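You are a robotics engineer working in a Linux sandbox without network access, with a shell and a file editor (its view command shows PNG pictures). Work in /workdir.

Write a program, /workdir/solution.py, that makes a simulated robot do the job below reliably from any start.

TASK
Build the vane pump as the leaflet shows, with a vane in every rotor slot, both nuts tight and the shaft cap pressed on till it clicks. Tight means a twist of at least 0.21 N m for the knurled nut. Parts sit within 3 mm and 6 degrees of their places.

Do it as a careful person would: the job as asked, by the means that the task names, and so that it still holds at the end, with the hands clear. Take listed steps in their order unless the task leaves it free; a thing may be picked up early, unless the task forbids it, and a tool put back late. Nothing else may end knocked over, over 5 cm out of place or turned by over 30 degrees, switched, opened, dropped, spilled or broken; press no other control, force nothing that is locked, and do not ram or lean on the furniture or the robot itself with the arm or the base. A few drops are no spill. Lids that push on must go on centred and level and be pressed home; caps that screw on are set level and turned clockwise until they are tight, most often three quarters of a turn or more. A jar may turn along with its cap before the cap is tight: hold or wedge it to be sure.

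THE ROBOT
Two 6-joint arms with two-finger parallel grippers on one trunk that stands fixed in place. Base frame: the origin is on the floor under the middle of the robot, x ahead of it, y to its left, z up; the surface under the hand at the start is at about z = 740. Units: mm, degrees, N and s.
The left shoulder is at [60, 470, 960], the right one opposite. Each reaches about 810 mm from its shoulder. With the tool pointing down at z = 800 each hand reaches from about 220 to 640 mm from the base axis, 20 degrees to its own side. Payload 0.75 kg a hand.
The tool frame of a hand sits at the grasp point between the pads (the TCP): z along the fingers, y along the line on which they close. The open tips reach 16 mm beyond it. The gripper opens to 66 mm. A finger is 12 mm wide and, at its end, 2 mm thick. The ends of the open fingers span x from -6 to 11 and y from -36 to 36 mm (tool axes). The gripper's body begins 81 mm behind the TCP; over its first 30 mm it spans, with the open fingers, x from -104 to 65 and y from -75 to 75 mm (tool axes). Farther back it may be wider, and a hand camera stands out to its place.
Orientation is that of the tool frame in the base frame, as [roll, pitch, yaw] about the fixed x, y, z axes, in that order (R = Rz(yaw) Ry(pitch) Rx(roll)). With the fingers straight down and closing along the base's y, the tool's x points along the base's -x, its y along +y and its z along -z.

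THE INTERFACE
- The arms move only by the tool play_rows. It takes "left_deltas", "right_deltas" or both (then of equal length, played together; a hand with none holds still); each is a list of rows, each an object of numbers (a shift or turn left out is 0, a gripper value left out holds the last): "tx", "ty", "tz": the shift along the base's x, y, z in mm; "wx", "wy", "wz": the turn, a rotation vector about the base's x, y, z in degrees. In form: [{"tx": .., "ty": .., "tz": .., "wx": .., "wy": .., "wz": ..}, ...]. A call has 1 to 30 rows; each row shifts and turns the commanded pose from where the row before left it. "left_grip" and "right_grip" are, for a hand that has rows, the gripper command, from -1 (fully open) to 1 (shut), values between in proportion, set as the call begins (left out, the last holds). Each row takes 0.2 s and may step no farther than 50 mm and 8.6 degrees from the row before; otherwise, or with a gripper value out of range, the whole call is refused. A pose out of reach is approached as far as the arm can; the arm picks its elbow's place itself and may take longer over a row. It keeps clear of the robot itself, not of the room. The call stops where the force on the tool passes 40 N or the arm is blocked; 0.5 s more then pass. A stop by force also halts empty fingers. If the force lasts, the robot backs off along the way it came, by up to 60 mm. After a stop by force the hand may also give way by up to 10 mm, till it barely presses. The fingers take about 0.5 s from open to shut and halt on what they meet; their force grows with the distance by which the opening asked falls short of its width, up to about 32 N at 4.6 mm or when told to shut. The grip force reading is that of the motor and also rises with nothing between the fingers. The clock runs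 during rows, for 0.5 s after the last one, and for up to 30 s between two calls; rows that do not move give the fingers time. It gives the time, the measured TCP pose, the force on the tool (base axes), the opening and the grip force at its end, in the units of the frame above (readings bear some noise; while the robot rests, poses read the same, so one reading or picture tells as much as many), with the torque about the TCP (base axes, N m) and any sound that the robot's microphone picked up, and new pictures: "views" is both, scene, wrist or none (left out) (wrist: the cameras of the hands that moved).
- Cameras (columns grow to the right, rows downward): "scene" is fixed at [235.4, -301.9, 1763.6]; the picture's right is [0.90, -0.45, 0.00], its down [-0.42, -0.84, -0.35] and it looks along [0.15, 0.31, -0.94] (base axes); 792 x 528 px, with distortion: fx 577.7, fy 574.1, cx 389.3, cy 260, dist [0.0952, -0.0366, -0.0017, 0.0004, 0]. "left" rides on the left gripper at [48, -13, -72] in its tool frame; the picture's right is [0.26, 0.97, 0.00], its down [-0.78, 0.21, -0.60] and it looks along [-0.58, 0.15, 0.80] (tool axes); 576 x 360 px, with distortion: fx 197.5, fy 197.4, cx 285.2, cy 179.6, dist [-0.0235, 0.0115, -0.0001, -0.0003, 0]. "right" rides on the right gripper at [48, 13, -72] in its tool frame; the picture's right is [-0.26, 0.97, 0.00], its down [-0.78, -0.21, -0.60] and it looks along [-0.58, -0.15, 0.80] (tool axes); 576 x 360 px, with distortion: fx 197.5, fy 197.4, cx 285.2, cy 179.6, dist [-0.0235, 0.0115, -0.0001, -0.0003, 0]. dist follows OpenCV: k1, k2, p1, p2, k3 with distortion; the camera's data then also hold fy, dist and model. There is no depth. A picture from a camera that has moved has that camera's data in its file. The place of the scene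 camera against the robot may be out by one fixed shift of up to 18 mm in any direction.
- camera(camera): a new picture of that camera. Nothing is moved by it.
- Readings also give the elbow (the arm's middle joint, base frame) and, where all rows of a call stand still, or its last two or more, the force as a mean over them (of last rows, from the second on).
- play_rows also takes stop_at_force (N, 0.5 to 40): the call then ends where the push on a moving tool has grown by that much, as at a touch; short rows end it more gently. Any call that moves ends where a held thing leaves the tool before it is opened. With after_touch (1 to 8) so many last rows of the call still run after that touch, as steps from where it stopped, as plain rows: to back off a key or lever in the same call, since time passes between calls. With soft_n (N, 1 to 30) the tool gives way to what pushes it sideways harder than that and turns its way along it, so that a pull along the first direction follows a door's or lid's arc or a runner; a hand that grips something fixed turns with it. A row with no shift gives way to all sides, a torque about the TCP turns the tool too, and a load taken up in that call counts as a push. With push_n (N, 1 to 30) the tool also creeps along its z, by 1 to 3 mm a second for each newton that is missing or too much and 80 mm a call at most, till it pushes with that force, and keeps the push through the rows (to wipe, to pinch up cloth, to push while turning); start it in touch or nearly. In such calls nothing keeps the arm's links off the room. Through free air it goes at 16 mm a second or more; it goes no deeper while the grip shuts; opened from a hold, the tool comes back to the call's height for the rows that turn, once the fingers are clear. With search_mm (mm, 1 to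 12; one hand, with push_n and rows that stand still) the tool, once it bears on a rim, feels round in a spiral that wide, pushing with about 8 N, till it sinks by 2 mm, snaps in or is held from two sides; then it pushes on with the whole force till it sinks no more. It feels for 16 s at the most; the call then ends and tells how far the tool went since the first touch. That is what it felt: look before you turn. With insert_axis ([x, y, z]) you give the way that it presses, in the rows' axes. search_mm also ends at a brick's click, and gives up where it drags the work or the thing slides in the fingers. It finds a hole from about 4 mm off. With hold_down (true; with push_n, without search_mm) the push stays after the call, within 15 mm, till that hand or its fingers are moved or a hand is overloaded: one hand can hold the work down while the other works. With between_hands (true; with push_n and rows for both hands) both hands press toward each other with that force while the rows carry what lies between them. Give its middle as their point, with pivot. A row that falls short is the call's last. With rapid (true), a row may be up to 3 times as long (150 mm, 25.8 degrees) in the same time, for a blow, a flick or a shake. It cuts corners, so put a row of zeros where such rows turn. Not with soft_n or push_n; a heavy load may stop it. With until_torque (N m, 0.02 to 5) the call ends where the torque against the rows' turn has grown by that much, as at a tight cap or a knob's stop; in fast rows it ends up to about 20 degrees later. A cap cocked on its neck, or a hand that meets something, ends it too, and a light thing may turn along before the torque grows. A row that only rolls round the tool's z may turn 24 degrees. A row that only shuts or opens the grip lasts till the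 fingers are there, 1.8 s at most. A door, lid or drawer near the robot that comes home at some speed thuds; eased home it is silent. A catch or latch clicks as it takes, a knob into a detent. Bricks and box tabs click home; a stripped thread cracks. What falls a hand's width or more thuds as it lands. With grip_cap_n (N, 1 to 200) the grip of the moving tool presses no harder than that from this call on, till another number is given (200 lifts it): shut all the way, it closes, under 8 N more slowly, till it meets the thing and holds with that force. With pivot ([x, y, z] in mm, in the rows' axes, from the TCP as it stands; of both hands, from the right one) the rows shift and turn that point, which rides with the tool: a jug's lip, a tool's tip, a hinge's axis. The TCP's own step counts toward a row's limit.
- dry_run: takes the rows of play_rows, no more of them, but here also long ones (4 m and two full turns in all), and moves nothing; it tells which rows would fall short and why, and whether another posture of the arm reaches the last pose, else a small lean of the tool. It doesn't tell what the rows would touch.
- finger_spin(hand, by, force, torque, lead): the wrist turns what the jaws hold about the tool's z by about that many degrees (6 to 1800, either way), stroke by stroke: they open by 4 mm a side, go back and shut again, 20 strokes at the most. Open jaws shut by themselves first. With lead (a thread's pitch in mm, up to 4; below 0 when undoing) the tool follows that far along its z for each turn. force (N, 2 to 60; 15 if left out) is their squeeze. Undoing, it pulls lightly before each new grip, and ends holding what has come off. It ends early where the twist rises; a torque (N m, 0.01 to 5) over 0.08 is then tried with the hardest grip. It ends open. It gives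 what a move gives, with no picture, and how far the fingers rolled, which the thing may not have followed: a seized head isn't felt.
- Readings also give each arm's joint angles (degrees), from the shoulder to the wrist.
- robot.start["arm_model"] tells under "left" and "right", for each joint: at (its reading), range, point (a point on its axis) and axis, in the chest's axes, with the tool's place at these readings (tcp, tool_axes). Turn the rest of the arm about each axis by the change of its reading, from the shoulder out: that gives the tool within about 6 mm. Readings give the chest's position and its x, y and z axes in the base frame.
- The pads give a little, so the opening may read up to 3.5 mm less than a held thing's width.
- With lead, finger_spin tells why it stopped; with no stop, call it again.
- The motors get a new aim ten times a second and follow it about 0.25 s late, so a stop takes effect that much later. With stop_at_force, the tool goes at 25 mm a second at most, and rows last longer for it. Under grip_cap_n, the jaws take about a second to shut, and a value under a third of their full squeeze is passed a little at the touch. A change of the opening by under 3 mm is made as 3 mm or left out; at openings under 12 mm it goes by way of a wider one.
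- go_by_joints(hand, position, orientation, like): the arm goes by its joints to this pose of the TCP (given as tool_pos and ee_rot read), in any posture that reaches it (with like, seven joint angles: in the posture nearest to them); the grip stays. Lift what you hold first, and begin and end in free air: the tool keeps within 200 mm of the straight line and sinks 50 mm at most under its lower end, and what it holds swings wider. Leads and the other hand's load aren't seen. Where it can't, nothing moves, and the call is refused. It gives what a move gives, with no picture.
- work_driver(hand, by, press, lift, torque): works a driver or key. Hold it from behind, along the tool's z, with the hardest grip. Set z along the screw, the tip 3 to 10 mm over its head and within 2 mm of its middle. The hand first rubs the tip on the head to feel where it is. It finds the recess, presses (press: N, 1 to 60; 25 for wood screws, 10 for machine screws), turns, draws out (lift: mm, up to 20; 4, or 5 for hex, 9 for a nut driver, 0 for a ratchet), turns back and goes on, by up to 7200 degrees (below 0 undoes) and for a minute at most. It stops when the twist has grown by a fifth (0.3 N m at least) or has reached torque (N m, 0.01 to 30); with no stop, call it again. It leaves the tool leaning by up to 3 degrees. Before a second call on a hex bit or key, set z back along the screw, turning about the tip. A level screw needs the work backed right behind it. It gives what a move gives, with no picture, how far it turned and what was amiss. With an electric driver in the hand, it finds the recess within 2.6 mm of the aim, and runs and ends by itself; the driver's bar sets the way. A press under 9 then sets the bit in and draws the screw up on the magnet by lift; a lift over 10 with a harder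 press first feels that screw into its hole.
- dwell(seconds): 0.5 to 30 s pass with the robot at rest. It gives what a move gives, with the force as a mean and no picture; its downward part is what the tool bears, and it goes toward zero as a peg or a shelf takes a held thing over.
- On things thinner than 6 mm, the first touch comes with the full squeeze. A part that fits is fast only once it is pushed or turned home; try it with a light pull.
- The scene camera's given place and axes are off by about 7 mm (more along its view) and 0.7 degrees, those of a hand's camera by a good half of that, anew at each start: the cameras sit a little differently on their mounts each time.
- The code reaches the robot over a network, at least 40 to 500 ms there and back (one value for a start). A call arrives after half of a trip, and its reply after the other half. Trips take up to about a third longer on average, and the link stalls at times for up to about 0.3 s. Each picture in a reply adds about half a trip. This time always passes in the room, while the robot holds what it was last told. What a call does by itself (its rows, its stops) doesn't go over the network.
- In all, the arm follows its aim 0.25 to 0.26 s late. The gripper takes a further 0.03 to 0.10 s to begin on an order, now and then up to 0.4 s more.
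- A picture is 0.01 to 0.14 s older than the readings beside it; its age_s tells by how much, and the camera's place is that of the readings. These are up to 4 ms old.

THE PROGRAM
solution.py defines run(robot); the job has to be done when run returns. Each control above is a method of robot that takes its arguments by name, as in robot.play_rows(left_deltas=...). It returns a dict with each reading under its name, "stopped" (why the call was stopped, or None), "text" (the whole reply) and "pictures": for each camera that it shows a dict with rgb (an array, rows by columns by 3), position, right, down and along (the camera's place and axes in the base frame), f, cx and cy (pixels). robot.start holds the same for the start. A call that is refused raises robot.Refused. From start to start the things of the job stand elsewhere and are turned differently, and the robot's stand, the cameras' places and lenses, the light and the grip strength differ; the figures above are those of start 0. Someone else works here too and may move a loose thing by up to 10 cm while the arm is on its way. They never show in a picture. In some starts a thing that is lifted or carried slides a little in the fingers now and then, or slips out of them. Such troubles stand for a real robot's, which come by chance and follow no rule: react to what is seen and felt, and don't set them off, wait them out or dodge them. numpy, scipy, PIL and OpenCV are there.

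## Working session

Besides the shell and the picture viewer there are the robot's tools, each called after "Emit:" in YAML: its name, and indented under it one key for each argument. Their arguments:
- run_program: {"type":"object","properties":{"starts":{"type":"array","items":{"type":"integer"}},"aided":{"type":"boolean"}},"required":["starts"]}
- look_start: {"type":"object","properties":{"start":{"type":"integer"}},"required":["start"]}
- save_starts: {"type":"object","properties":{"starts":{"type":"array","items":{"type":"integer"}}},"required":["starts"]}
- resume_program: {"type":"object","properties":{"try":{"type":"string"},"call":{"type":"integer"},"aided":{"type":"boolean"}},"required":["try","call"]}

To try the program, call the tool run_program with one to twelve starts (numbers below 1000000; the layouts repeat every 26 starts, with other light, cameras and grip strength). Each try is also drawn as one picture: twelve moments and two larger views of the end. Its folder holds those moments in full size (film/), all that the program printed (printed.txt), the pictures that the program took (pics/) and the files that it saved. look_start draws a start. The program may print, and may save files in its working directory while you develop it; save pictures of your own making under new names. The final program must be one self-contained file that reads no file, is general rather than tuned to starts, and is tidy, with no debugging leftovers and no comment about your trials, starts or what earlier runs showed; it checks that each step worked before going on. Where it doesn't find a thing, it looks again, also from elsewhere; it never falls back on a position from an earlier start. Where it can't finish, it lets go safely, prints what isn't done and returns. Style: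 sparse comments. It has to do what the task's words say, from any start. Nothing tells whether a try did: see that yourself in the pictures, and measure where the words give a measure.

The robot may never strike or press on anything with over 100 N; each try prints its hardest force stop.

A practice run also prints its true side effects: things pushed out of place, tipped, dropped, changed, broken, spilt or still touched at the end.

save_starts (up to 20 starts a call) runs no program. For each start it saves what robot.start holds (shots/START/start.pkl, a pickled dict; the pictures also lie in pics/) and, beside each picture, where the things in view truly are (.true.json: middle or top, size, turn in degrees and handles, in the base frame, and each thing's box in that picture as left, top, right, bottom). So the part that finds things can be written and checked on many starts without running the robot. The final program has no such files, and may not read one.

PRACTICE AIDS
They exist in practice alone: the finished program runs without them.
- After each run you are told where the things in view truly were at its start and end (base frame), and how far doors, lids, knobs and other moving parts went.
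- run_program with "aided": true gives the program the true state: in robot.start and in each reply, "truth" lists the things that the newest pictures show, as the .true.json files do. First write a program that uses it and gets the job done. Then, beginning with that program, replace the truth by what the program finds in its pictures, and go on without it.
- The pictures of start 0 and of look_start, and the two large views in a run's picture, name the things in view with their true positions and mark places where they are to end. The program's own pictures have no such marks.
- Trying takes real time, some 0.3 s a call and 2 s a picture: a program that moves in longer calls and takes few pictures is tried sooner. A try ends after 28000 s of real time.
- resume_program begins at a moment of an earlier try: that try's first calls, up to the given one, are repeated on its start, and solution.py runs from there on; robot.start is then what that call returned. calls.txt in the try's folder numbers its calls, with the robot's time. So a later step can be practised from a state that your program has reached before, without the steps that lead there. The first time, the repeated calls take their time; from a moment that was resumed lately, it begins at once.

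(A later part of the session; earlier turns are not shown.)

```bash
cd /workdir; cat src/f_world.py
```

```text
# ---------------------------------------------------------------- what is known, and how well

STATES = 204
FLOOR = np.diag([0.1, 0.1, 0.1, 0.15, 0.15, 0.15]) ** 2
JOINT_ERROR = np.array([0.8, 1.0, 1.0, 2.0, 2.0, 2.5])
JOINT_PLAY = np.array([0.25, 0.35, 0.35, 0.7, 0.7, 0.7])


class Node:
    """A pose under a parent; its error has six entries in the world's covariance."""

    def __init__(self, world, parent=None, M=np.eye(4), sigma=np.zeros(6)):
        self.world, self.index = world, world.claim(self)
        self.put(parent, M, sigma)

    def put(self, parent, M, sigma):
        self.parent, self.M = parent, M
        self.world.P[self.index] = self.world.P[:, self.index] = 0
        self.doubt(sigma)

    def doubt(self, sigma):
        sigma = np.asarray(sigma, float)
        self.world.P[self.index, self.index] += sigma if sigma.ndim == 2 else np.diag(sigma ** 2)

    def pose(self):
        return self.parent.pose() @ self.M if self.parent else self.M

    def slope(self):
        J = self.parent.slope() if self.parent else np.zeros((6, STATES))
        J[:, self.index] += adjoint(self.pose())
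        return J

    def correct(self, dx):
        self.M = self.M @ nudge(dx[self.index])


class Hand:
    """A tool frame: the joints as read, plus a lasting error and a play that changes as they move."""

    def __init__(self, world, name):
        self.world, self.name, self.parent = world, name, None
        self.index, self.play_index = world.claim(self), world.claim()
        self.q, self.offset, self.play = None, np.zeros(6), np.zeros(6)
        self.opening = OPEN
        world.P[self.index, self.index] = np.diag(JOINT_ERROR ** 2)
        world.P[self.play_index, self.play_index] = np.diag(JOINT_PLAY ** 2)
        self.camera = Node(world, self, CAMERA[name], (2.5, 3.2, 5.5, 0.35, 0.35, 0.35))

    def read(self, q, opening):
        if self.q is not None:
            step = np.abs(q - self.q)
            self.forget(np.where(step > 0.05, step, 0).clip(0, 1.5) / 40 + norm(step) / 70)
        self.q, self.opening = q, opening

    def forget(self, amount):
        keep, P, i = np.exp(-amount * np.ones(6)), self.world.P, self.play_index
        self.play *= keep
        P[i] *= keep[:, None]
        P[:, i] *= keep
        P[i, i] += np.diag(JOINT_PLAY ** 2 * (1 - keep ** 2))

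    def error(self):
        return self.offset + self.play

    def joints(self):
        return self.q + self.error()

    def pose(self):
        return forward(self.name, self.joints())

    def slope(self):
        J = np.zeros((6, STATES))
        J[:, self.index] = J[:, self.play_index] = jacobian(self.name, self.joints(), np.zeros(3))
        return J

    def correct(self, dx):
        self.offset += dx[self.index]
        self.play += dx[self.play_index]

    def shape(self):
        return hand_shape(round(self.opening))


class Thing(Node):
    def __init__(self, world, kind):
        super().__init__(world)
        self.kind, self.known, self.seen = kind, False, False
        self.score = self.size = 0.0
        world.things.append(self)

    def put(self, parent, M, sigma):
        super().put(parent, M, sigma)
        self.known = self.seen = True

    def root(self):
        return self.parent.root() if isinstance(self.parent, Thing) else self

    def middle(self):
        return xf(self.pose(), self.kind.middle)

    def solids(self, M=np.eye(4)):
        M = M @ self.pose()
        return [s.at(M) for s in self.kind.shape.solids]


class World:
    """Poses of hands, cameras and things, kept in one Kalman filter that is fed with edges."""

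    def __init__(self):
        self.P, self.nodes, self.used, self.things = np.zeros((STATES, STATES)), [], 0, []
        self.hands = {name: Hand(self, name) for name in SIDES}
        self.scene = Node(self)

    def claim(self, node=None):
        self.nodes += [node] if node else []
        self.used += 6
        return slice(self.used - 6, self.used)

    def known(self):
        return [t for t in self.things if t.known]

    def correct(self, dx):
        for node in self.nodes:
            node.correct(dx)

    def relative(self, camera, node):
        """The node's pose in the camera's frame, and its slope by the state in the node's own axes."""
        pose = node.pose()
        return inv(camera.pose()) @ pose, adjoint(inv(pose)) @ (node.slope() - camera.slope())

    def screens(self, camera):
        """Solids in the camera's frame, by their owner."""
        back = inv(camera.pose())
        out = {t: t.solids(back) for t in self.known()}
        for hand in self.hands.values():
            solids, M = hand.shape().solids, back @ hand.pose()
            out[hand] = [s.at(M, 0.9) for s in solids[:4]] if camera.parent is hand else [s.at(M, 1.5) for s in solids]
        return out

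    def sights(self, view, camera, things):
        screens, back = self.screens(camera), inv(camera.pose())
        out = {}
        for t in things:
            M = back @ t.pose()
            if view.shows(xf(M, t.kind.shape.skin[::3])).any():
                sight = Sight.of(view, t.kind.shape, M, [s for o, solids in screens.items() if o is not t for s in solids])
                if len(sight.P) >= 4:
                    out[t] = sight
        return out

    def absorb(self, camera, lead, M, sights):
        """Takes in the edges of the sights, starting with lead at pose M in the camera."""
        now, A = self.relative(camera, lead)
        total = self.P @ A.T @ np.linalg.solve(A @ self.P @ A.T + FLOOR * 0.1, local_delta(now, M))
        self.correct(total)
        sights = sights()
        if not sights:
            self.correct(-total)
            return sights
        for spread in (1.6, 1.3, 1.0, 1.0):
            rows, pulls = [], []
            for node, sight in sights.items():
                M, A = self.relative(camera, node)
                H, g = sight.terms(M, spread)
                soften = np.linalg.inv(np.eye(6) + H @ FLOOR)
                rows.append((A, soften @ H @ A))
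                pulls.append(soften @ g)
            A, HA = (np.vstack(part) for part in zip(*rows))
            gain = np.linalg.solve(np.eye(len(A)) + A @ self.P @ HA.T, A @ self.P).T
            dx = gain @ (np.concatenate(pulls) + HA @ total) - total
            self.correct(dx)
            total += dx
        self.P -= gain @ HA @ self.P
        self.P = (self.P + self.P.T) / 2
        return sights

    def observe(self, view, camera, group, least=0.4, start=None, more=np.zeros((6, 6))):
        """Fits a group of things that lie firmly together. None: not in view; False: not borne out.

        more is a further covariance of the group's pose, which is kept if the group is found."""
        lead = group[0]
        M, A = self.relative(camera, lead)
        if start is None:
            sights = self.sights(view, camera, group)
            if sum(s.size for s in sights.values()) < 7:
                return None
            inner = {t: inv(lead.pose()) @ t.pose() for t in sights}
            whole = Sight(view, np.vstack([xf(inner[t], s.P) for t, s in sights.items()]),
                          np.vstack([s.D @ inner[t][:3, :3].T for t, s in sights.items()]),
                          np.concatenate([s.weight for s in sights.values()]))
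            start, score = whole.search(M, A @ self.P @ A.T + FLOOR + more)
            if score < least:
                return False
            lead.doubt(more)
        for t, sight in self.absorb(camera, lead, start, lambda: self.sights(view, camera, group)).items():
            score = sight.score(self.relative(camera, t)[0])
            t.score = (t.score * t.size + score * sight.size) / (t.size + sight.size)
            t.size += sight.size
        return True

    def group(self, lead):
        return [lead] + [t for t in self.known() if t is not lead and t.root() is lead]

    def calibrate(self, picture, hand):
        """Finds where a hand's camera sits from the outline of its fingers."""
        view, shape = View(picture, (62, 110)), hand_shape(round(hand.opening, 1))
        view.faint = 5.0
        M, A = self.relative(hand.camera, hand)
        keep = view.shows(xf(M, shape.P))
        sight = Sight(view, shape.P[keep], shape.D[keep], np.ones(keep.sum()))
        cov = A @ self.P @ A.T
        wide = min(max(2 * sight.blur(M, cov), 2), 14)
        poses = [sight.settle(M, M, cov, np.geomspace(spread, 1.2, 14)) for spread in (wide, wide / 2)]
        M = max(poses + [sight.search(M, cov)[0]], key=sight.score)
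        if sight.score(M) < 0.68:
            return False
        self.absorb(hand.camera, hand, M, lambda: {hand: sight})
        return True

    def colour_score(self, view, camera, kind, pose, screens):
        C = xf(inv(camera.pose()) @ pose, kind.spots)
        C = C[view.shows(C) & ~hidden(screens, np.zeros(3), C)]
        return view.sample(view.likeness(kind.colour), C).mean() if len(C) >= 0.25 * len(kind.spots) else 0.0

    def candidates(self, view, camera, kind, rest, area, count):
        """Poses, turned about the vertical from rest, where the picture has the kind's colour: (value, pose)."""
        spots, skin = xf(rest, kind.spots), xf(rest, kind.shape.skin)
        level = spots[:, 2].min() if kind is LEAFLET else spots[:, 2].mean()
        spots = spots[np.abs(spots[:, 2] - level) < 30, :2]
        step = float(np.clip(kind.radius / 14, 1.5, 5))
        pad = norm(skin[:, :2], axis=1).max() + 14
        x, y = np.meshgrid(np.arange(area[0] - pad, area[1] + pad, step), np.arange(area[2] - pad, area[3] + pad, step))
        points, eye = np.stack([x, y, 0 * x + level], -1), camera.pose()[:3, 3]
        C = xf(inv(camera.pose()), points)
        like = np.where(view.shows(C), view.sample(view.likeness(kind.colour), C), 0.25).astype(np.float32)
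        lit = like > 0.3
        behind = C[lit] * (eye[2] - TABLE) / (eye[2] - level)
        taken = [s for o, solids in self.screens(camera).items() if getattr(o, 'kind', 0) not in (BOARD, TRAY) for s in solids]
        like[lit] *= 1 - 0.6 * hidden(taken, np.zeros(3), behind)
        like = cv2.GaussianBlur(like, (0, 0), 1.0)
        ground = view.ground_edges(xf(inv(camera.pose()), points)) if kind is BRONZE else None
        rim = np.array([(skin[np.argmax(skin @ d)] + 11 * d)[:2] for d in FACES[:16]])
        if kind is LEAFLET:
            rim = np.r_[spots - (22, 0), [(4, -222), (4, 222)] * 2]
        period = kind.period if tilt_of(rest) < 10 or tilt_of(rest) > 170 else 360
        yaws = np.arange(-30, 31, 5) if kind is LEAFLET else np.arange(0, period, 10 if kind.radius > 80 else 15) - 180
        best, best_yaw, n = np.full(like.shape, -1, np.float32), np.zeros(like.shape), int(pad / step) + 4
        for yaw in yaws if len(yaws) else [0]:
            kernel = np.zeros((2 * n + 1,) * 2, np.float32)
            for P, weight in ((spots, 1), (rim, -0.7)):
                u, v = (P @ rz(yaw)[:2, :2].T / step + n + 0.5).astype(int).T
                np.add.at(kernel, (v, u), weight / len(P))
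            value = cv2.filter2D(like, -1, kernel)
            if kind is BRONZE:
                value = 0.4 * value + outline_match(ground, xf(flat(yaw=yaw), kind.shape.P), kind.shape.D @ rz(yaw).T, step, n)
            best_yaw[value > best] = yaw
            best = np.maximum(best, value)
        inside = (x > area[0]) & (x < area[1]) & (y > area[2]) & (y < area[3])
        v, u = np.nonzero((best >= cv2.dilate(best, np.ones((9, 9)))) & inside & (best > 0.16))
        return [(best[v[i], u[i]], flat(x[v[i], u[i]], y[v[i], u[i]], 0, best_yaw[v[i], u[i]]) @ rest)
                for i in np.argsort(-best[v, u])[:count]]

    def find(self, view, camera, kind, rests, area, lean, likely, count=6):
        """Looks for a thing within area: (score, pose, the level pose that it was sought from) or None.

        rests are the ways it may lie, lean is the spread of its height and tilt, likely tells where it can be."""
        back, eye = inv(camera.pose()), camera.pose()[:3, 3]
        screens = [s for o, solids in self.screens(camera).items() if getattr(o, 'kind', 0) is not BOARD for s in solids]
        found = []
        for rest in rests:
            for value, pose in self.candidates(view, camera, kind, rest, area, count):
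                if not likely(pose):
                    continue
                ray = (pose[:3, 3] - eye) / (pose[2, 3] - eye[2])
                cov = np.diag([3.5, 3.5, 0, lean[1], lean[1], 6 if kind.period or tilt_of(rest) > 10 else 0]) ** 2
                cov[:3, :3] += np.outer(ray, ray) * lean[0] ** 2
                back_turn = adjoint(frame(R=pose[:3, :3].T))
                cov, M = back_turn @ cov @ back_turn.T, back @ pose
                sight = Sight.of(view, kind.shape, M, screens, 160)
                if len(sight.P) < 6:
                    continue
                prior, M = M, sight.search(M, cov)[0]
                sight = Sight.of(view, kind.shape, M, screens)
                if len(sight.P) < 6:
                    continue
                M = sight.settle(M, prior, cov, (1.5, 1.2, 1.0))
                share = min(sight.size / max(Sight.of(view, kind.shape, M, (), 100).size, 1) * 1.4, 1)
                colour = self.colour_score(view, camera, kind, camera.pose() @ M, screens)
                score = sight.score(M) * np.sqrt(colour * share * min(value + 0.45, 1))
                found.append((score, camera.pose() @ M, pose))
        return max(found, key=lambda f: f[0], default=None)

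    def enter(self, view, camera, thing, found, lean):
        """Enters a thing where find saw it."""
        _, pose, level = found
        spin = heading((pose[:3, :3] @ level[:3, :3].T)[:, 0])
        level = frame((*pose[:2, 3], level[2, 3]), rz(spin) @ level[:3, :3])
        thing.put(None, level, lying_doubt(level, 30, *lean, 15 if thing.kind.period or tilt_of(level) > 10 else 0))
        self.observe(view, camera, [thing], start=inv(camera.pose()) @ pose)


def outline_match(field, P, D, step, n):
    """How well the top edges of the samples P, D lie on a field of edge directions, for each shift."""
    top = P[:, 2] > P[:, 2].max() - 1
    kernel = np.zeros((2 * n + 1, 2 * n + 1, 2), np.float32)
    (u, v), (dx, dy) = (P[top, :2] / step + n + 0.5).astype(int).T, D[top, :2].T
    np.add.at(kernel, (v, u), np.c_[dy * dy - dx * dx, -2 * dx * dy] / top.sum())
    return 2 * sum(cv2.filter2D(field[..., k], -1, kernel[..., k]) for k in (0, 1))


def lying_doubt(pose, across, height, tilt, yaw):
    """Covariance in a pose's own axes from spreads in the room's axes."""
    A = adjoint(frame(R=pose[:3, :3].T))
    return A @ np.diag([across, across, height, tilt, tilt, yaw]) ** 2 @ A.T
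```

```bash
cd /workdir; cat src/g_arm.py src/h_plan.py
```

```text
# ---------------------------------------------------------------- moving a soft arm

ROW_KEYS = ('tx', 'ty', 'tz', 'wx', 'wy', 'wz')
JOINT_PACE = np.array([3.6, 3.6, 4.5, 7.5, 6.5, 7.5])
GIVE = np.array([0.0, 0.22, 0.25, 2.0, 1.0, 0.0])


class Trouble(Exception):
    """A step did not work out."""


class Lost(Trouble):
    """A thing cannot be found."""


class Arm:
    """Aims each joint beyond its goal by its droop and its friction band, both learnt as it moves."""

    def __init__(self, cell, name):
        self.cell, self.name, self.hand = cell, name, cell.world.hands[name]
        self.command = self.aim = None
        self.load, self.hold, self.weight, self.asked, self.phase = None, None, 0.0, OPEN, 0.0
        self.lag = np.array([[0, -1.1, -0.43, 0, 0, 0], [0.08, 0.92, 0.45, 0.2, 0.2, 0.2], [0, 3.6, 0, 0, 0, 0]]).T
        self.lag_cov = np.array([np.diag(d) ** 2 for d in [(0.03, 0.03, 0), (0.3, 0.12, 1), (0.2, 0.1, 0)] + [(0.06, 0.06, 0)] * 3])

    def pose(self):
        return self.hand.pose()

    def take(self, reply):
        R = Rotation.from_euler('xyz', reply[self.name + '_ee_rot'], degrees=True).as_matrix()
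        self.reading = frame(reply[self.name + '_tool_pos'], R)
        q = inverse(self.name, self.reading)
        if np.isnan(q).any():
            q = np.array(reply[self.name + '_joint angles'], float)[[0, 1, 3, 4, 5, 6]]
        self.hand.read(q, reply[self.name + '_opening'])

    def jump(self, goal):
        """Goes to a pose by the robot's own planner, which also makes the commanded pose known."""
        q = inverse(self.name, goal)
        euler = Rotation.from_matrix(goal[:3, :3]).as_euler('xyz', degrees=True)
        reply = self.cell.take(self.cell.robot.go_by_joints(
            hand=self.name, position=goal[:3, 3].tolist(), orientation=euler.tolist(), like=np.insert(q, 2, 0).tolist()))
        self.command, self.aim = (self.reading, self.hand.q) if reply['stopped'] else (goal, q)

    def stretch(self, q):
        return jacobian(self.name, q, xf(forward(self.name, q), (0, 0, -150)))[2, 1] / DEG / 1000 + 0.49

    def droop(self, q, push=0.0):
        """Aim minus angle at which the joints rest while the tool presses down with push."""
        levers = jacobian(self.name, q, xf(forward(self.name, q), PINCH))[2] / DEG / 1000
        return self.lag[:, 0] + self.lag[:, 2] * self.stretch(q) + GIVE * levers * (self.weight - push)

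    def play(self, aims, **options):
        rows, at = [], self.command
        for aim in aims:
            goal = forward(self.name, aim)
            d = delta(at, goal)
            n = int(max(norm(d[:3]) / 49, norm(d[3:]) / 8.5)) + 1
            rows += [dict(zip(ROW_KEYS, (d / n).tolist()))] * n
            at = goal
        for i in range(0, len(rows), 30):
            reply = self.cell.take(self.cell.robot.play_rows(**{self.name + '_deltas': rows[i:i + 30]}, **options))
            if reply['stopped']:
                self.command, self.aim = self.reading, self.hand.q
                return reply
        self.command, self.aim = at, aims[-1]
        return reply

    def follow(self, path, free=True, push=0.0, wait=0, **options):
        """Moves through true joint angles after wait rows; a move that meets nothing (free) teaches the lag."""
        start, band = self.hand.q, self.lag[:, 1]
        rest = start + self.droop(start, push)
        at, aim, way, run, aims = start, np.clip(self.aim, rest - band, rest + band), np.zeros(6), np.zeros(6), []
        for q in np.array(path) - self.hand.error():
            moves = np.abs(q - at) > 0.03
            run = np.where(moves, np.abs(q - at) + run * (np.sign(q - at) == way), run)
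            way = np.where(moves, np.sign(q - at), way)
            if not aims and np.abs(rest + way * band - aim)[moves].max(initial=0) > 0.3:
                aims.append(np.where(moves, rest + 0.8 * way * band, aim))
            aim, at = np.where(moves, q + self.droop(q, push) + way * band, aim), np.where(moves, q, at)
            aims.append(aim)
        reply = self.play([np.clip(self.aim, rest - band, rest + band)] * wait + aims, **options)
        miss = at - self.hand.q
        self.lag_cov[1:3, 0, 0] += 0.0004 + (0.002 * norm((at - start)[:3])) ** 2
        if free and not reply['stopped'] and np.abs(miss).max() < 1.3:
            for j in np.flatnonzero((run > 0.8) | ((self.hand.q - start) * way > 0.25)):
                H, P = np.array([1, way[j], self.stretch(at)]), self.lag_cov[j]
                gain = P @ H / (H @ P @ H + (0.12, 0.13, 0.22, 0.22, 0.22, 0.25)[j] ** 2)
                self.lag[j] += gain * miss[j]
                P -= np.outer(gain, H @ P)
            self.lag[:, 1] = self.lag[:, 1].clip(0, (0.5, 1.8, 0.9, 0.6, 0.6, 0.6))
        return reply

    def straight(self, goal, step=20.0, start=None):
        """Joint angles along the straight way to goal, or None where the arm can't follow it."""
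        start = self.pose() if start is None else start
        d = delta(start, goal)
        n = int(max(norm(d[:3]) / step, norm(d[3:]) / 5)) + 1
        path = inverse(self.name, np.array([moved(start, d * k / n) for k in range(n + 1)]))
        with np.errstate(invalid='ignore'):
            fine = (path[1:] > LOWEST - (0, 0, 9, 3, 4, 3)).all() and (path[1:] < HIGHEST + 2).all()
        return path[1:] if fine and np.abs(np.diff(path, axis=0)).max() < 40 else None

    def line(self, goal, step=20.0, free=True, **options):
        path = self.straight(goal, step)
        if path is None:
            raise Trouble(f'the {self.name} hand cannot reach where it has to go')
        return self.follow(path, free, **options)

    def trim(self, goal, point=PINCH, across=0.6, height=1.5, tries=3):
        """Brings a point of the tool to where goal has it, with the lighter joints as far as they will do."""
        for _ in range(tries):
            pose, q = self.pose(), self.hand.joints()
            d = np.r_[xf(goal, point) - xf(pose, point), delta(pose, goal)[3:]]
            if norm(d[:2]) < across and abs(d[2]) < height and norm(d[3:]) < 1.5:
                return True
            J = jacobian(self.name, q, xf(pose, point))
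            weights = np.array([8, 8, 4 * across / height, 1, 1, 1])
            for first in (3, 2):
                dq = np.zeros(6)
                A = J[:, first:] * weights[:, None]
                dq[first:] = np.linalg.solve(A.T @ A + np.eye(6 - first) * 0.3, A.T @ (d * weights))
                left = d - J @ dq
                if norm(left[:2]) < 0.5 * across and abs(left[2]) < 0.8 * height and norm(left[3:]) < 1.3:
                    self.follow([q + dq])
                    break
            else:
                self.line(goal, 6)
        return False

    def sway(self, start, goal, point, radius, twist=0.0, pace=0.7, push=0.0):
        """Creeps from start to goal while the light joints take a point of the tool round in small circles."""
        d = delta(start, goal)
        n = int(np.clip(norm(d[:3]) / pace, 5, 20))
        path = inverse(self.name, np.array([moved(start, d * min(k / n, 1)) for k in range(1, n + 2)]))
        if np.isnan(path).any():
            raise Trouble(f'the {self.name} hand cannot reach where it has to go')
        light, weights = [0, 3, 4, 5], np.array([1, 1, 0.1, 0.5, 0.5, 1.5])
        J = jacobian(self.name, path[0], xf(start, point))[:, light] * weights[:, None]
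        self.phase += 2.4
        for k, a in enumerate(self.phase + 1.25 * np.arange(n)):
            want = np.array([radius * np.cos(a), radius * np.sin(a), 0, 0, 0, twist * np.sin(0.6 * a)]) * weights
            path[k, light] += np.linalg.solve(J.T @ J + 0.05 * np.eye(4), J.T @ want)
        return self.follow(path, False, push)

    def relax(self):
        """Sets each aim where its joint neither pushes nor pulls."""
        return self.play([self.hand.q + self.droop(self.hand.q)])

    def fingers(self, opening):
        """The option that sends the fingers to an opening as a move begins."""
        self.asked = opening
        return {self.name + '_grip': float(np.clip(1 - opening / 33, -1, 1))}

    def grip(self, opening, rows=3):
        self.play([self.aim] * rows, **self.fingers(opening))
        return self.hand.opening

    def spans(self, width):
        return -3.8 < self.hand.opening - width < 2.5

    def take_up(self, thing, hold):
        """Notes that the shut fingers have squared the thing up and carry it."""
        M = inv(self.pose()) @ thing.pose()
        y = M[1, :3]
        if hold.curved:
            face = np.r_[y[:2] / norm(y[:2]), 0]
        else:
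            face = np.eye(3)[np.argmax(np.abs(y))] * np.sign(y[np.argmax(np.abs(y))])
        M = frame(PINCH, turn(np.cross(M[:3, :3] @ face, (0, 1, 0)) / DEG)) @ frame(-PINCH) @ M
        M[1, 3] -= xf(M, (hold.x * np.sign(xf(inv(M), PINCH)[0]), 0, hold.height + 4))[1]
        thing.put(self.hand, M, pinch_doubt(M, 1.0, 2.5))
        self.load, self.hold, self.weight = thing, hold, thing.kind.weight
        self.lag_cov[1:3, 0, 0] += (0.1 * self.weight) ** 2

    def drop(self):
        self.lag_cov[1:3, 0, 0] += (0.1 * self.weight) ** 2
        self.load, self.weight = None, 0.0


def pinch_doubt(M, slide, pivot):
    """Covariance of a thing, at M in the tool, that may slide and pivot between the pads."""
    A = adjoint(inv(M) @ frame(PINCH))
    return A @ np.diag([slide, 0.3 * slide, slide, 0.35 * pivot, pivot, 0.35 * pivot]) ** 2 @ A.T
# ---------------------------------------------------------------- clearance, ways and grips

FAR = 30.0
TILTS = np.arange(-40, 66, 5)


class Body:
    """Solids and skin points of several shapes in one frame."""

    def __init__(self, placed=(), grow=0.0):
        self.solids = [s.at(M, grow) for shape, M in placed for s in shape.solids]
        self.skin = np.vstack([np.zeros((0, 3))] + [xf(M, shape.skin) for shape, M in placed])
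        self.grow = np.full(len(self.skin), grow)

    def __add__(self, other):
        both = Body()
        both.solids, both.skin = self.solids + other.solids, np.vstack([self.skin, other.skin])
        both.grow = np.r_[self.grow, other.grow]
        return both

    def clearance(self, poses, room):
        """How near this body comes to the table or to room, at each pose; FAR at the most."""
        R, p = poses[:, :3, :3], poses[:, :3, 3]
        skin = self.skin @ R.transpose(0, 2, 1) + p[:, None]
        gap = np.minimum(skin[..., 2].min(1) - TABLE, FAR)
        low, high = skin.min((0, 1)) - FAR - 15, skin.max((0, 1)) + FAR + 15
        keep = ((room.skin > low) & (room.skin < high)).all(1)
        points, grow = room.skin[keep], room.grow[keep]
        for s in self.solids:
            i, j = np.nonzero(cdist(R @ s.centre + p, points) < s.radius + FAR)
            np.minimum.at(gap, i, s.distance(np.einsum('nk,nkj->nj', points[j] - p[i], R[i])) - grow[j])
        flat_skin = skin.reshape(-1, 3)
        for s in room.solids:
            if norm(np.clip(s.centre, low, high) - s.centre) < s.radius:
                i = np.flatnonzero(cdist(flat_skin, s.centre[None])[:, 0] < s.radius + FAR)
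                np.minimum.at(gap, i // len(self.skin), s.distance(flat_skin[i]))
        return gap


def things_body(things):
    return Body([(t.kind.shape, t.pose()) for t in things])


def hand_body(opening, load=None, at=np.eye(4), grow=0.0):
    return Body([(hand_shape(round(opening)), at)] + ([(load.kind.shape, at @ load.M)] if load else []), grow)


def arm_body(arm, pose=None):
    """A hand with its load and forearm, and a margin, as something for the other hand to keep clear of."""
    pose = arm.pose() if pose is None else pose
    _, _, points = chain(arm.name, np.nan_to_num(inverse(arm.name, pose)))
    forearm = Shape().hull([p + c for p in points[2:4] for c in grid(*[(-36, 36)] * 3)])
    return hand_body(arm.hand.opening, arm.load, pose, 12) + Body([(forearm, np.eye(4))], 12)


def crowding(gap, least, ample):
    return np.where(gap < least, np.inf, np.maximum(1 - (gap - least) / (ample - least), 0) ** 2)


def pinches(azimuths, height):
    """Tool poses, by azimuth and tilt, that pinch the z axis with the fingertips down to height."""
    poses = np.array([[tool((0, 0, 0), a, t) for t in TILTS] for a in azimuths])
    lowest = (poses[..., 2, :3] @ np.array([(8.1, 0, 16.3), (-1.8, 0, 16.3)]).T).min(-1)
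    poses[..., :3, 3] = -poses[..., :3, :3] @ PINCH
    poses[..., 2, 3] = height - lowest
    return poses


@functools.lru_cache(None)
def grip_poses(kind, hold):
    """A hold as tool poses in the thing's frame, by like side, azimuth on that side and tilt."""
    return np.array([flat(yaw=side) @ flat(hold.x) @ pinches(hold.azimuths, hold.height)
                     for side in range(0, 360, kind.period or 10)])


def skews(kind, hold):
    """Small turns by which the open fingers may stand askew to a plate, which they then square up: price, turn."""
    angles = grid((0, 5, -5), (0, 8, -8), [0]) if kind in PLATES and hold is kind.holds[0] else [(0, 0, 0)]
    return [(abs(roll) / 10 + abs(yaw) / 20, frame(kind.middle, rz(yaw) @ rx(roll)) @ frame(-kind.middle))
            for roll, yaw, _ in angles]


def pose_costs(hand, poses, rise, room=None, shut=None, wide=None):
    """How awkward it is to work at each tool pose and at rise above it, with the fingers shut and wide."""
    shape, poses = poses.shape[:-2], poses.reshape(-1, 4, 4)
    above, near = (poses + frame(UP * h) - np.eye(4) for h in (rise, 2))
    q, q_above = inverse(hand, poses), inverse(hand, above)
    cost = np.maximum(strain(q), strain(q_above)) + 0.4 * (poses[:, 2, 2] + 1)
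    cost += 0.1 * (np.nan_to_num(q[:, 5]) / 90) ** 2 + np.where(np.abs(q - q_above).max(1) < 60, 0, np.inf)
    if room is not None:
        for opening, at, least, ample in ((wide, near, 0.3, 3), (shut, near, 0.5, 4), (wide, above, 2, 12)):
            i = np.flatnonzero(cost < np.inf)
            if len(i):
                cost[i] += 0.7 * crowding(hand_body(opening).clearance(at[i], room), least, ample)
    return cost.reshape(shape)


def joint_path(corners, pace=1.0):
    path = []
    for a, b in zip(corners, corners[1:]):
        n = int(np.max(np.abs(b - a) / JOINT_PACE / pace)) + 1
        path += [a + (b - a) * (k + 1) / n for k in range(n)]
    return path


def find_way(arm, goal, room):
    """Corners, in joint angles, of a clear way to goal; None if there is none."""
    a, b = arm.hand.joints(), inverse(arm.name, goal)
    if np.isnan(b).any():
        return None
    body = hand_body(max(arm.hand.opening, arm.asked), arm.load)
    ends = body.clearance(np.array([arm.pose(), goal]), room)

    def lifted(q, height, back=0):
        pose = forward(arm.name, q)
        inward = (shoulder(arm.name) - pose[:3, 3]) * (1, 1, 0)
        for more in (0, 15, 40):
            up = inverse(arm.name, shifted(pose, UP * height + inward / norm(inward) * (back + more)))
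            if strain(up) < np.inf and np.abs(up - q).max() < 70:
                return up
        return q - (0, height / 10, 0, 0, 0, 0)

    home = inverse(arm.name, home_pose(arm.name))
    ways = [[a, b]]
    for height, back in ((25, 0), (55, 0), (40, 50), (90, 0), (90, 60), (140, 20), (60, 120), (160, 100)):
        up_a, up_b = lifted(a, height, back), lifted(b, height, back)
        ways += [[a, up_a, b], [a, up_b, b], [a, up_a, up_b, b]]
    for height in (30, 70, 130):
        ways += [[a, lifted(a, height), home, lifted(b, height), b]]
    best = (-5.0, None)
    for corners in sorted(ways, key=lambda w: len(joint_path(w))):
        poses = np.array([forward(arm.name, q) for q in [a] + joint_path(corners, 0.4)])
        went = np.r_[0, np.cumsum(norm(np.diff(poses[:, :3, 3], axis=0), axis=1))]
        need = np.minimum(np.minimum(ends[0] + 0.2 * went, ends[1] + 0.2 * (went[-1] - went)) - 1, 20)
        spare = (body.clearance(poses, room) - need).min()
        if spare > 0:
            return corners
        best = max(best, (spare, corners), key=lambda c: c[0])
    return best[1]


def home_pose(hand):
    return tool((300, 400 * SIDES[hand], 1000), -15 * SIDES[hand], -5)


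def aside_pose(hand):
    return tool((230, 640 * SIDES[hand], 1020), 42 * SIDES[hand], -10)


def viewpoints(hand, target, distances, elevations, aims=(11, 24)):
    """Tool poses from which the hand's camera has target clear of its fingers."""
    poses = []
    for azimuth, elevation, aim, distance in itertools.product(range(0, 360, 15), elevations, aims, distances):
        pose = tool((0, 0, 0), azimuth, 90 - elevation - aim)
        eye = target - rz(azimuth) @ ry(elevation) @ (distance, 0, 0)
        poses.append(shifted(pose, eye - xf(pose, CAMERA[hand][:3, 3])))
    return np.array(poses)
```

```bash
cd /workdir; cat src/i_cell.py
```

```text
# ---------------------------------------------------------------- the robot in its room

TABLE_AREA = (225, 790, -600, 640)
LEANS = {**dict.fromkeys(PLATES, (9, 9)), **dict.fromkeys((NUT, CAP, ROTOR), (2, 3))}
FIRM = (0.3, 0.15)
LEVELS = (0, 10, 15, 18, 26)
IN_PLACE = (0.2, 0.2, 0.05, 0.3, 0.3, 0.5)


class Cell:
    def __init__(self, robot):
        self.robot, self.world = robot, World()
        self.arms = {name: Arm(self, name) for name in SIDES}
        self.clicked = False
        self.take(robot.start)
        self.base, self.tray, self.board, self.leaflet, self.ring, self.cover, self.cap, *self.nuts = (
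            Thing(self.world, kind) for kind in (BASE, TRAY, BOARD, LEAFLET, RING, COVER, CAP, NUT, NUT))
        *self.pins, self.shaft, self.rotor = (Thing(self.world, kind) for kind, _ in TRAY_PLACES[:4])
        self.vanes = [Thing(self.world, VANE) for _ in range(6)]
        self.bronze, self.steel = (Thing(self.world, kind) for kind, _ in BOARD_PLACES)
        self.views = {}

    def take(self, reply):
        for arm in self.arms.values():
            arm.take(reply)
        heard = ' '.join(line for line in reply.get('text', '').split('\n') if line.startswith('heard'))
        self.clicked |= 'snap' in heard or 'click' in heard
        return reply

    def other(self, arm):
        return self.arms['left' if arm.name == 'right' else 'right']

    def room(self, *without):
        held = [arm.load for arm in self.arms.values()]
        return things_body([t for t in self.world.known() if t not in without and t not in held])

    def snap(self, *arms):
        reply = self.take(self.robot.play_rows(views='wrist', **{arm.name + '_deltas': [{}] for arm in arms}))
        return {arm: reply['pictures'].get(arm.name) or self.robot.camera(camera=arm.name)['pictures'][arm.name]
                for arm in arms}

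    def look(self, arms, *focus, jolt=1.0):
        """Takes pictures with the hands' cameras and fits the things in focus, the loads and what lies near."""
        for t in self.world.things:
            t.score = t.size = 0.0
        loads = [arm.load for arm in self.arms.values() if arm.load]
        for load in loads:
            load.doubt(pinch_doubt(load.M, 0.2 * jolt, 0.6 * jolt))
        for arm, picture in self.snap(*arms).items():
            self.views[arm] = View(picture)
        for arm in arms:
            self.fit_view(arm, [t.root() for t in focus], loads)

    def fit_view(self, arm, focus, loads):
        view, camera = self.views[arm], arm.hand.camera
        rays = {t: camera.pose()[:3, 3] - t.middle() for t in self.world.known()
                if t.root() is t and t is not self.leaflet and t not in focus + loads}
        near = [t for t, ray in rays.items() if norm(ray) < min(180 + t.kind.radius, 2.2 * ray[2])]
        for lead in focus + loads + near:
            if lead in loads and self.world.observe(view, camera, [lead], 0.5) is False:
                self.world.observe(view, camera, [lead], 0.45, more=pinch_doubt(lead.M, 3, 7))
            elif lead not in loads:
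                self.world.observe(view, camera, self.world.group(lead), 0.62 if lead in near else 0.42)

    def go(self, arm, goal):
        """Takes a hand to goal by a clear way, if there is one."""
        other = arm_body(self.other(arm))
        free = hand_body(max(arm.hand.opening, arm.asked), arm.load).clearance(goal[None], other)[0] > 2
        corners = find_way(arm, goal, self.room() + other) if free else None
        if corners is None:
            return False
        arm.follow(joint_path(corners))
        if norm(delta(arm.pose(), goal)[:3]) > 30:
            raise Trouble(f'the {arm.name} hand was held up on its way')
        return True

    def go_home(self, arm):
        return self.go(arm, home_pose(arm.name))

    def travel(self, arm, goal):
        """Takes a hand to goal, sending the other one home if it is in the way."""
        if not self.go(arm, goal) and not (self.go_home(self.other(arm)) and self.go(arm, goal)):
            raise Trouble(f'the {arm.name} hand finds no clear way')

    def make_room(self, arm, poses):
        other = self.other(arm)
        if hand_body(OPEN, arm.load).clearance(np.array(poses), arm_body(other)).min() < 2:
            self.go_home(other)

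    def calibrate(self, arm):
        done = 0
        for opening in (OPEN, 22, 44, 56, 32):
            arm.grip(opening, 4)
            done += self.world.calibrate(self.snap(arm)[arm], arm.hand)
            if done == 2:
                break
        arm.grip(OPEN)
        if not done:
            raise Trouble(f'the {arm.name} camera does not show its fingers')

    def ground(self, point):
        """The height of what lies uppermost at a point of the table."""
        column = np.r_[point[:2], 0] + np.outer(TABLE + np.arange(125), UP)
        inside = np.min([s.distance(column) for s in self.room().solids], 0) < 0.1
        return column[inside, 2].max(initial=TABLE)

    def seek(self, view, camera, thing, area=TABLE_AREA, least=0.5, levels=(0,)):
        """Looks for a thing that stands at one of the levels above the table, and enters it."""
        kind, lean = thing.kind, LEANS.get(thing.kind, FIRM)
        thing.known = False
        twins = [t.middle() for t in self.world.known() if t.kind is kind]

        def likely(pose):
            middle = xf(pose, kind.middle)
            if any(norm((middle - twin)[:2]) < kind.high[0] + 6 for twin in twins):
                return False
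            return len(levels) == 1 or abs(self.ground(middle) - xf(pose, kind.shape.skin)[:, 2].min()) < 4

        levels = [BODY_TOP - TABLE] if kind is BASE else [7] if kind in PLATES else levels
        found = self.world.find(view, camera, kind, [flat(z=TABLE + z) for z in levels], area, lean, likely)
        if not found or found[0] < least:
            return False
        if kind in (BASE, BOARD, TRAY) and yaw_of(found[1]) > 0:
            found = (found[0], found[1] @ flat(yaw=180), found[2] @ flat(yaw=180))
        self.world.enter(view, camera, thing, found, lean)
        contents = {TRAY: zip(self.pins + [self.shaft, self.rotor] + self.vanes, TRAY_PLACES),
                    BOARD: zip((self.bronze, self.steel), BOARD_PLACES)}
        for part, (_, M) in contents.get(kind, ()):
            if not part.seen:
                part.put(thing, M, IN_PLACE)
        return True

    def inspect(self, arm, target, distance):
        """Brings a hand's camera to look down on target; False if it has no such view."""
        views = viewpoints(arm.name, target, (distance, distance + 40), (50, 65, 80), (14,))
        q = inverse(arm.name, views)
        cost = strain(q) + np.nan_to_num(np.abs(q - arm.hand.joints())).max(1) / 100 + 0.6 * views[:, 2, 2]
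        order = np.argsort(cost)[:min((cost < np.inf).sum(), 30)]
        if len(order):
            cost[order] += 2 * crowding(hand_body(OPEN, arm.load).clearance(views[order], self.room()), 20, FAR)
        if not len(order) or cost[order].min() == np.inf:
            return False
        self.travel(arm, views[order[cost[order].argmin()]])
        return True

    def nearest(self, point):
        return self.arms['left' if point[1] > 0 else 'right']

    def look_at(self, point, distance, *focus):
        """Looks down on a point with the nearer hand that can, and returns that hand."""
        for arm in self.nearest(point), self.other(self.nearest(point)):
            if not arm.load and self.inspect(arm, point, distance):
                self.look([arm], *focus)
                return arm
        return None

    def borne_out(self, thing):
        """Looks at a thing from near, and forgets it if it is not there."""
        thing.doubt(lying_doubt(thing.pose(), 3, 0, 0, 0))
        thing.known = bool(self.look_at(thing.middle(), 150, thing)) and thing.score > 0.48
        return thing.known

    def overview(self):
        """The scene camera's picture, with both arms out of its way."""
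        for name, arm in self.arms.items():
            self.go(arm, aside_pose(name))
        return View(self.robot.camera(camera='scene')['pictures']['scene'])

    def seek_about(self, thing, point, distance):
        arm = self.look_at(point, distance)
        area = (max(point[0] - 150, TABLE_AREA[0]), point[0] + 150, point[1] - 150, point[1] + 150)
        return bool(arm) and self.seek(self.views[arm], arm.hand.camera, thing, area, 0.45, LEVELS) and self.borne_out(thing)

    def locate(self, thing):
        """Finds a thing anew: round about where it was, then from the scene camera, then all over the table."""
        holder, last = thing.parent, [xf(thing.pose(), thing.kind.middle)] if thing.seen else []
        if thing.known and holder in (self.tray, self.board):
            self.look_at(last[0], 220, holder)
            if holder.score < 0.4:
                self.locate(holder)
                self.look_at(thing.middle(), 180, thing)
            if thing.score > 0.48:
                return
        thing.known = False
        if any(self.seek_about(thing, point * (1, 1, 0) + UP * (TABLE + 20), d) for point in last for d in (200, 270)):
            return
        if self.seek(self.overview(), self.world.scene, thing, least=0.4, levels=LEVELS) and self.borne_out(thing):
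            return
        places = np.array(grid((350, 560), range(-450, 500, 225), [TABLE + 10]))
        for point in sorted(places, key=lambda p: norm(p - last[0]) if last else 0):
            if self.seek_about(thing, point, 210):
                return
        raise Lost(f'the {thing.kind.name} is nowhere to be seen')

    def survey(self):
        for name, arm in self.arms.items():
            arm.jump(aside_pose(name))
        view = View(self.robot.camera(camera='scene')['pictures']['scene'])
        self.world.scene.put(None, view.pose, (12, 12, 13, 0.6, 0.6, 0.6))
        self.seek(view, self.world.scene, self.leaflet, (560, 900, -350, 350), 0.4)
        for thing in (self.tray, self.base, self.board, self.cover, self.ring, self.cap, *self.nuts):
            self.seek(view, self.world.scene, thing, least=0.55 if thing.kind in LEANS else 0.4)
        for arm in self.arms.values():
            arm.follow(joint_path([arm.hand.joints(), inverse(arm.name, home_pose(arm.name))]))
            self.calibrate(arm)
        for thing in (self.board, self.base, self.tray):
            if thing.known:
                self.look_at(thing.middle(), 230, thing)
            if not thing.known or thing.score < 0.4:
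                self.locate(thing)
```

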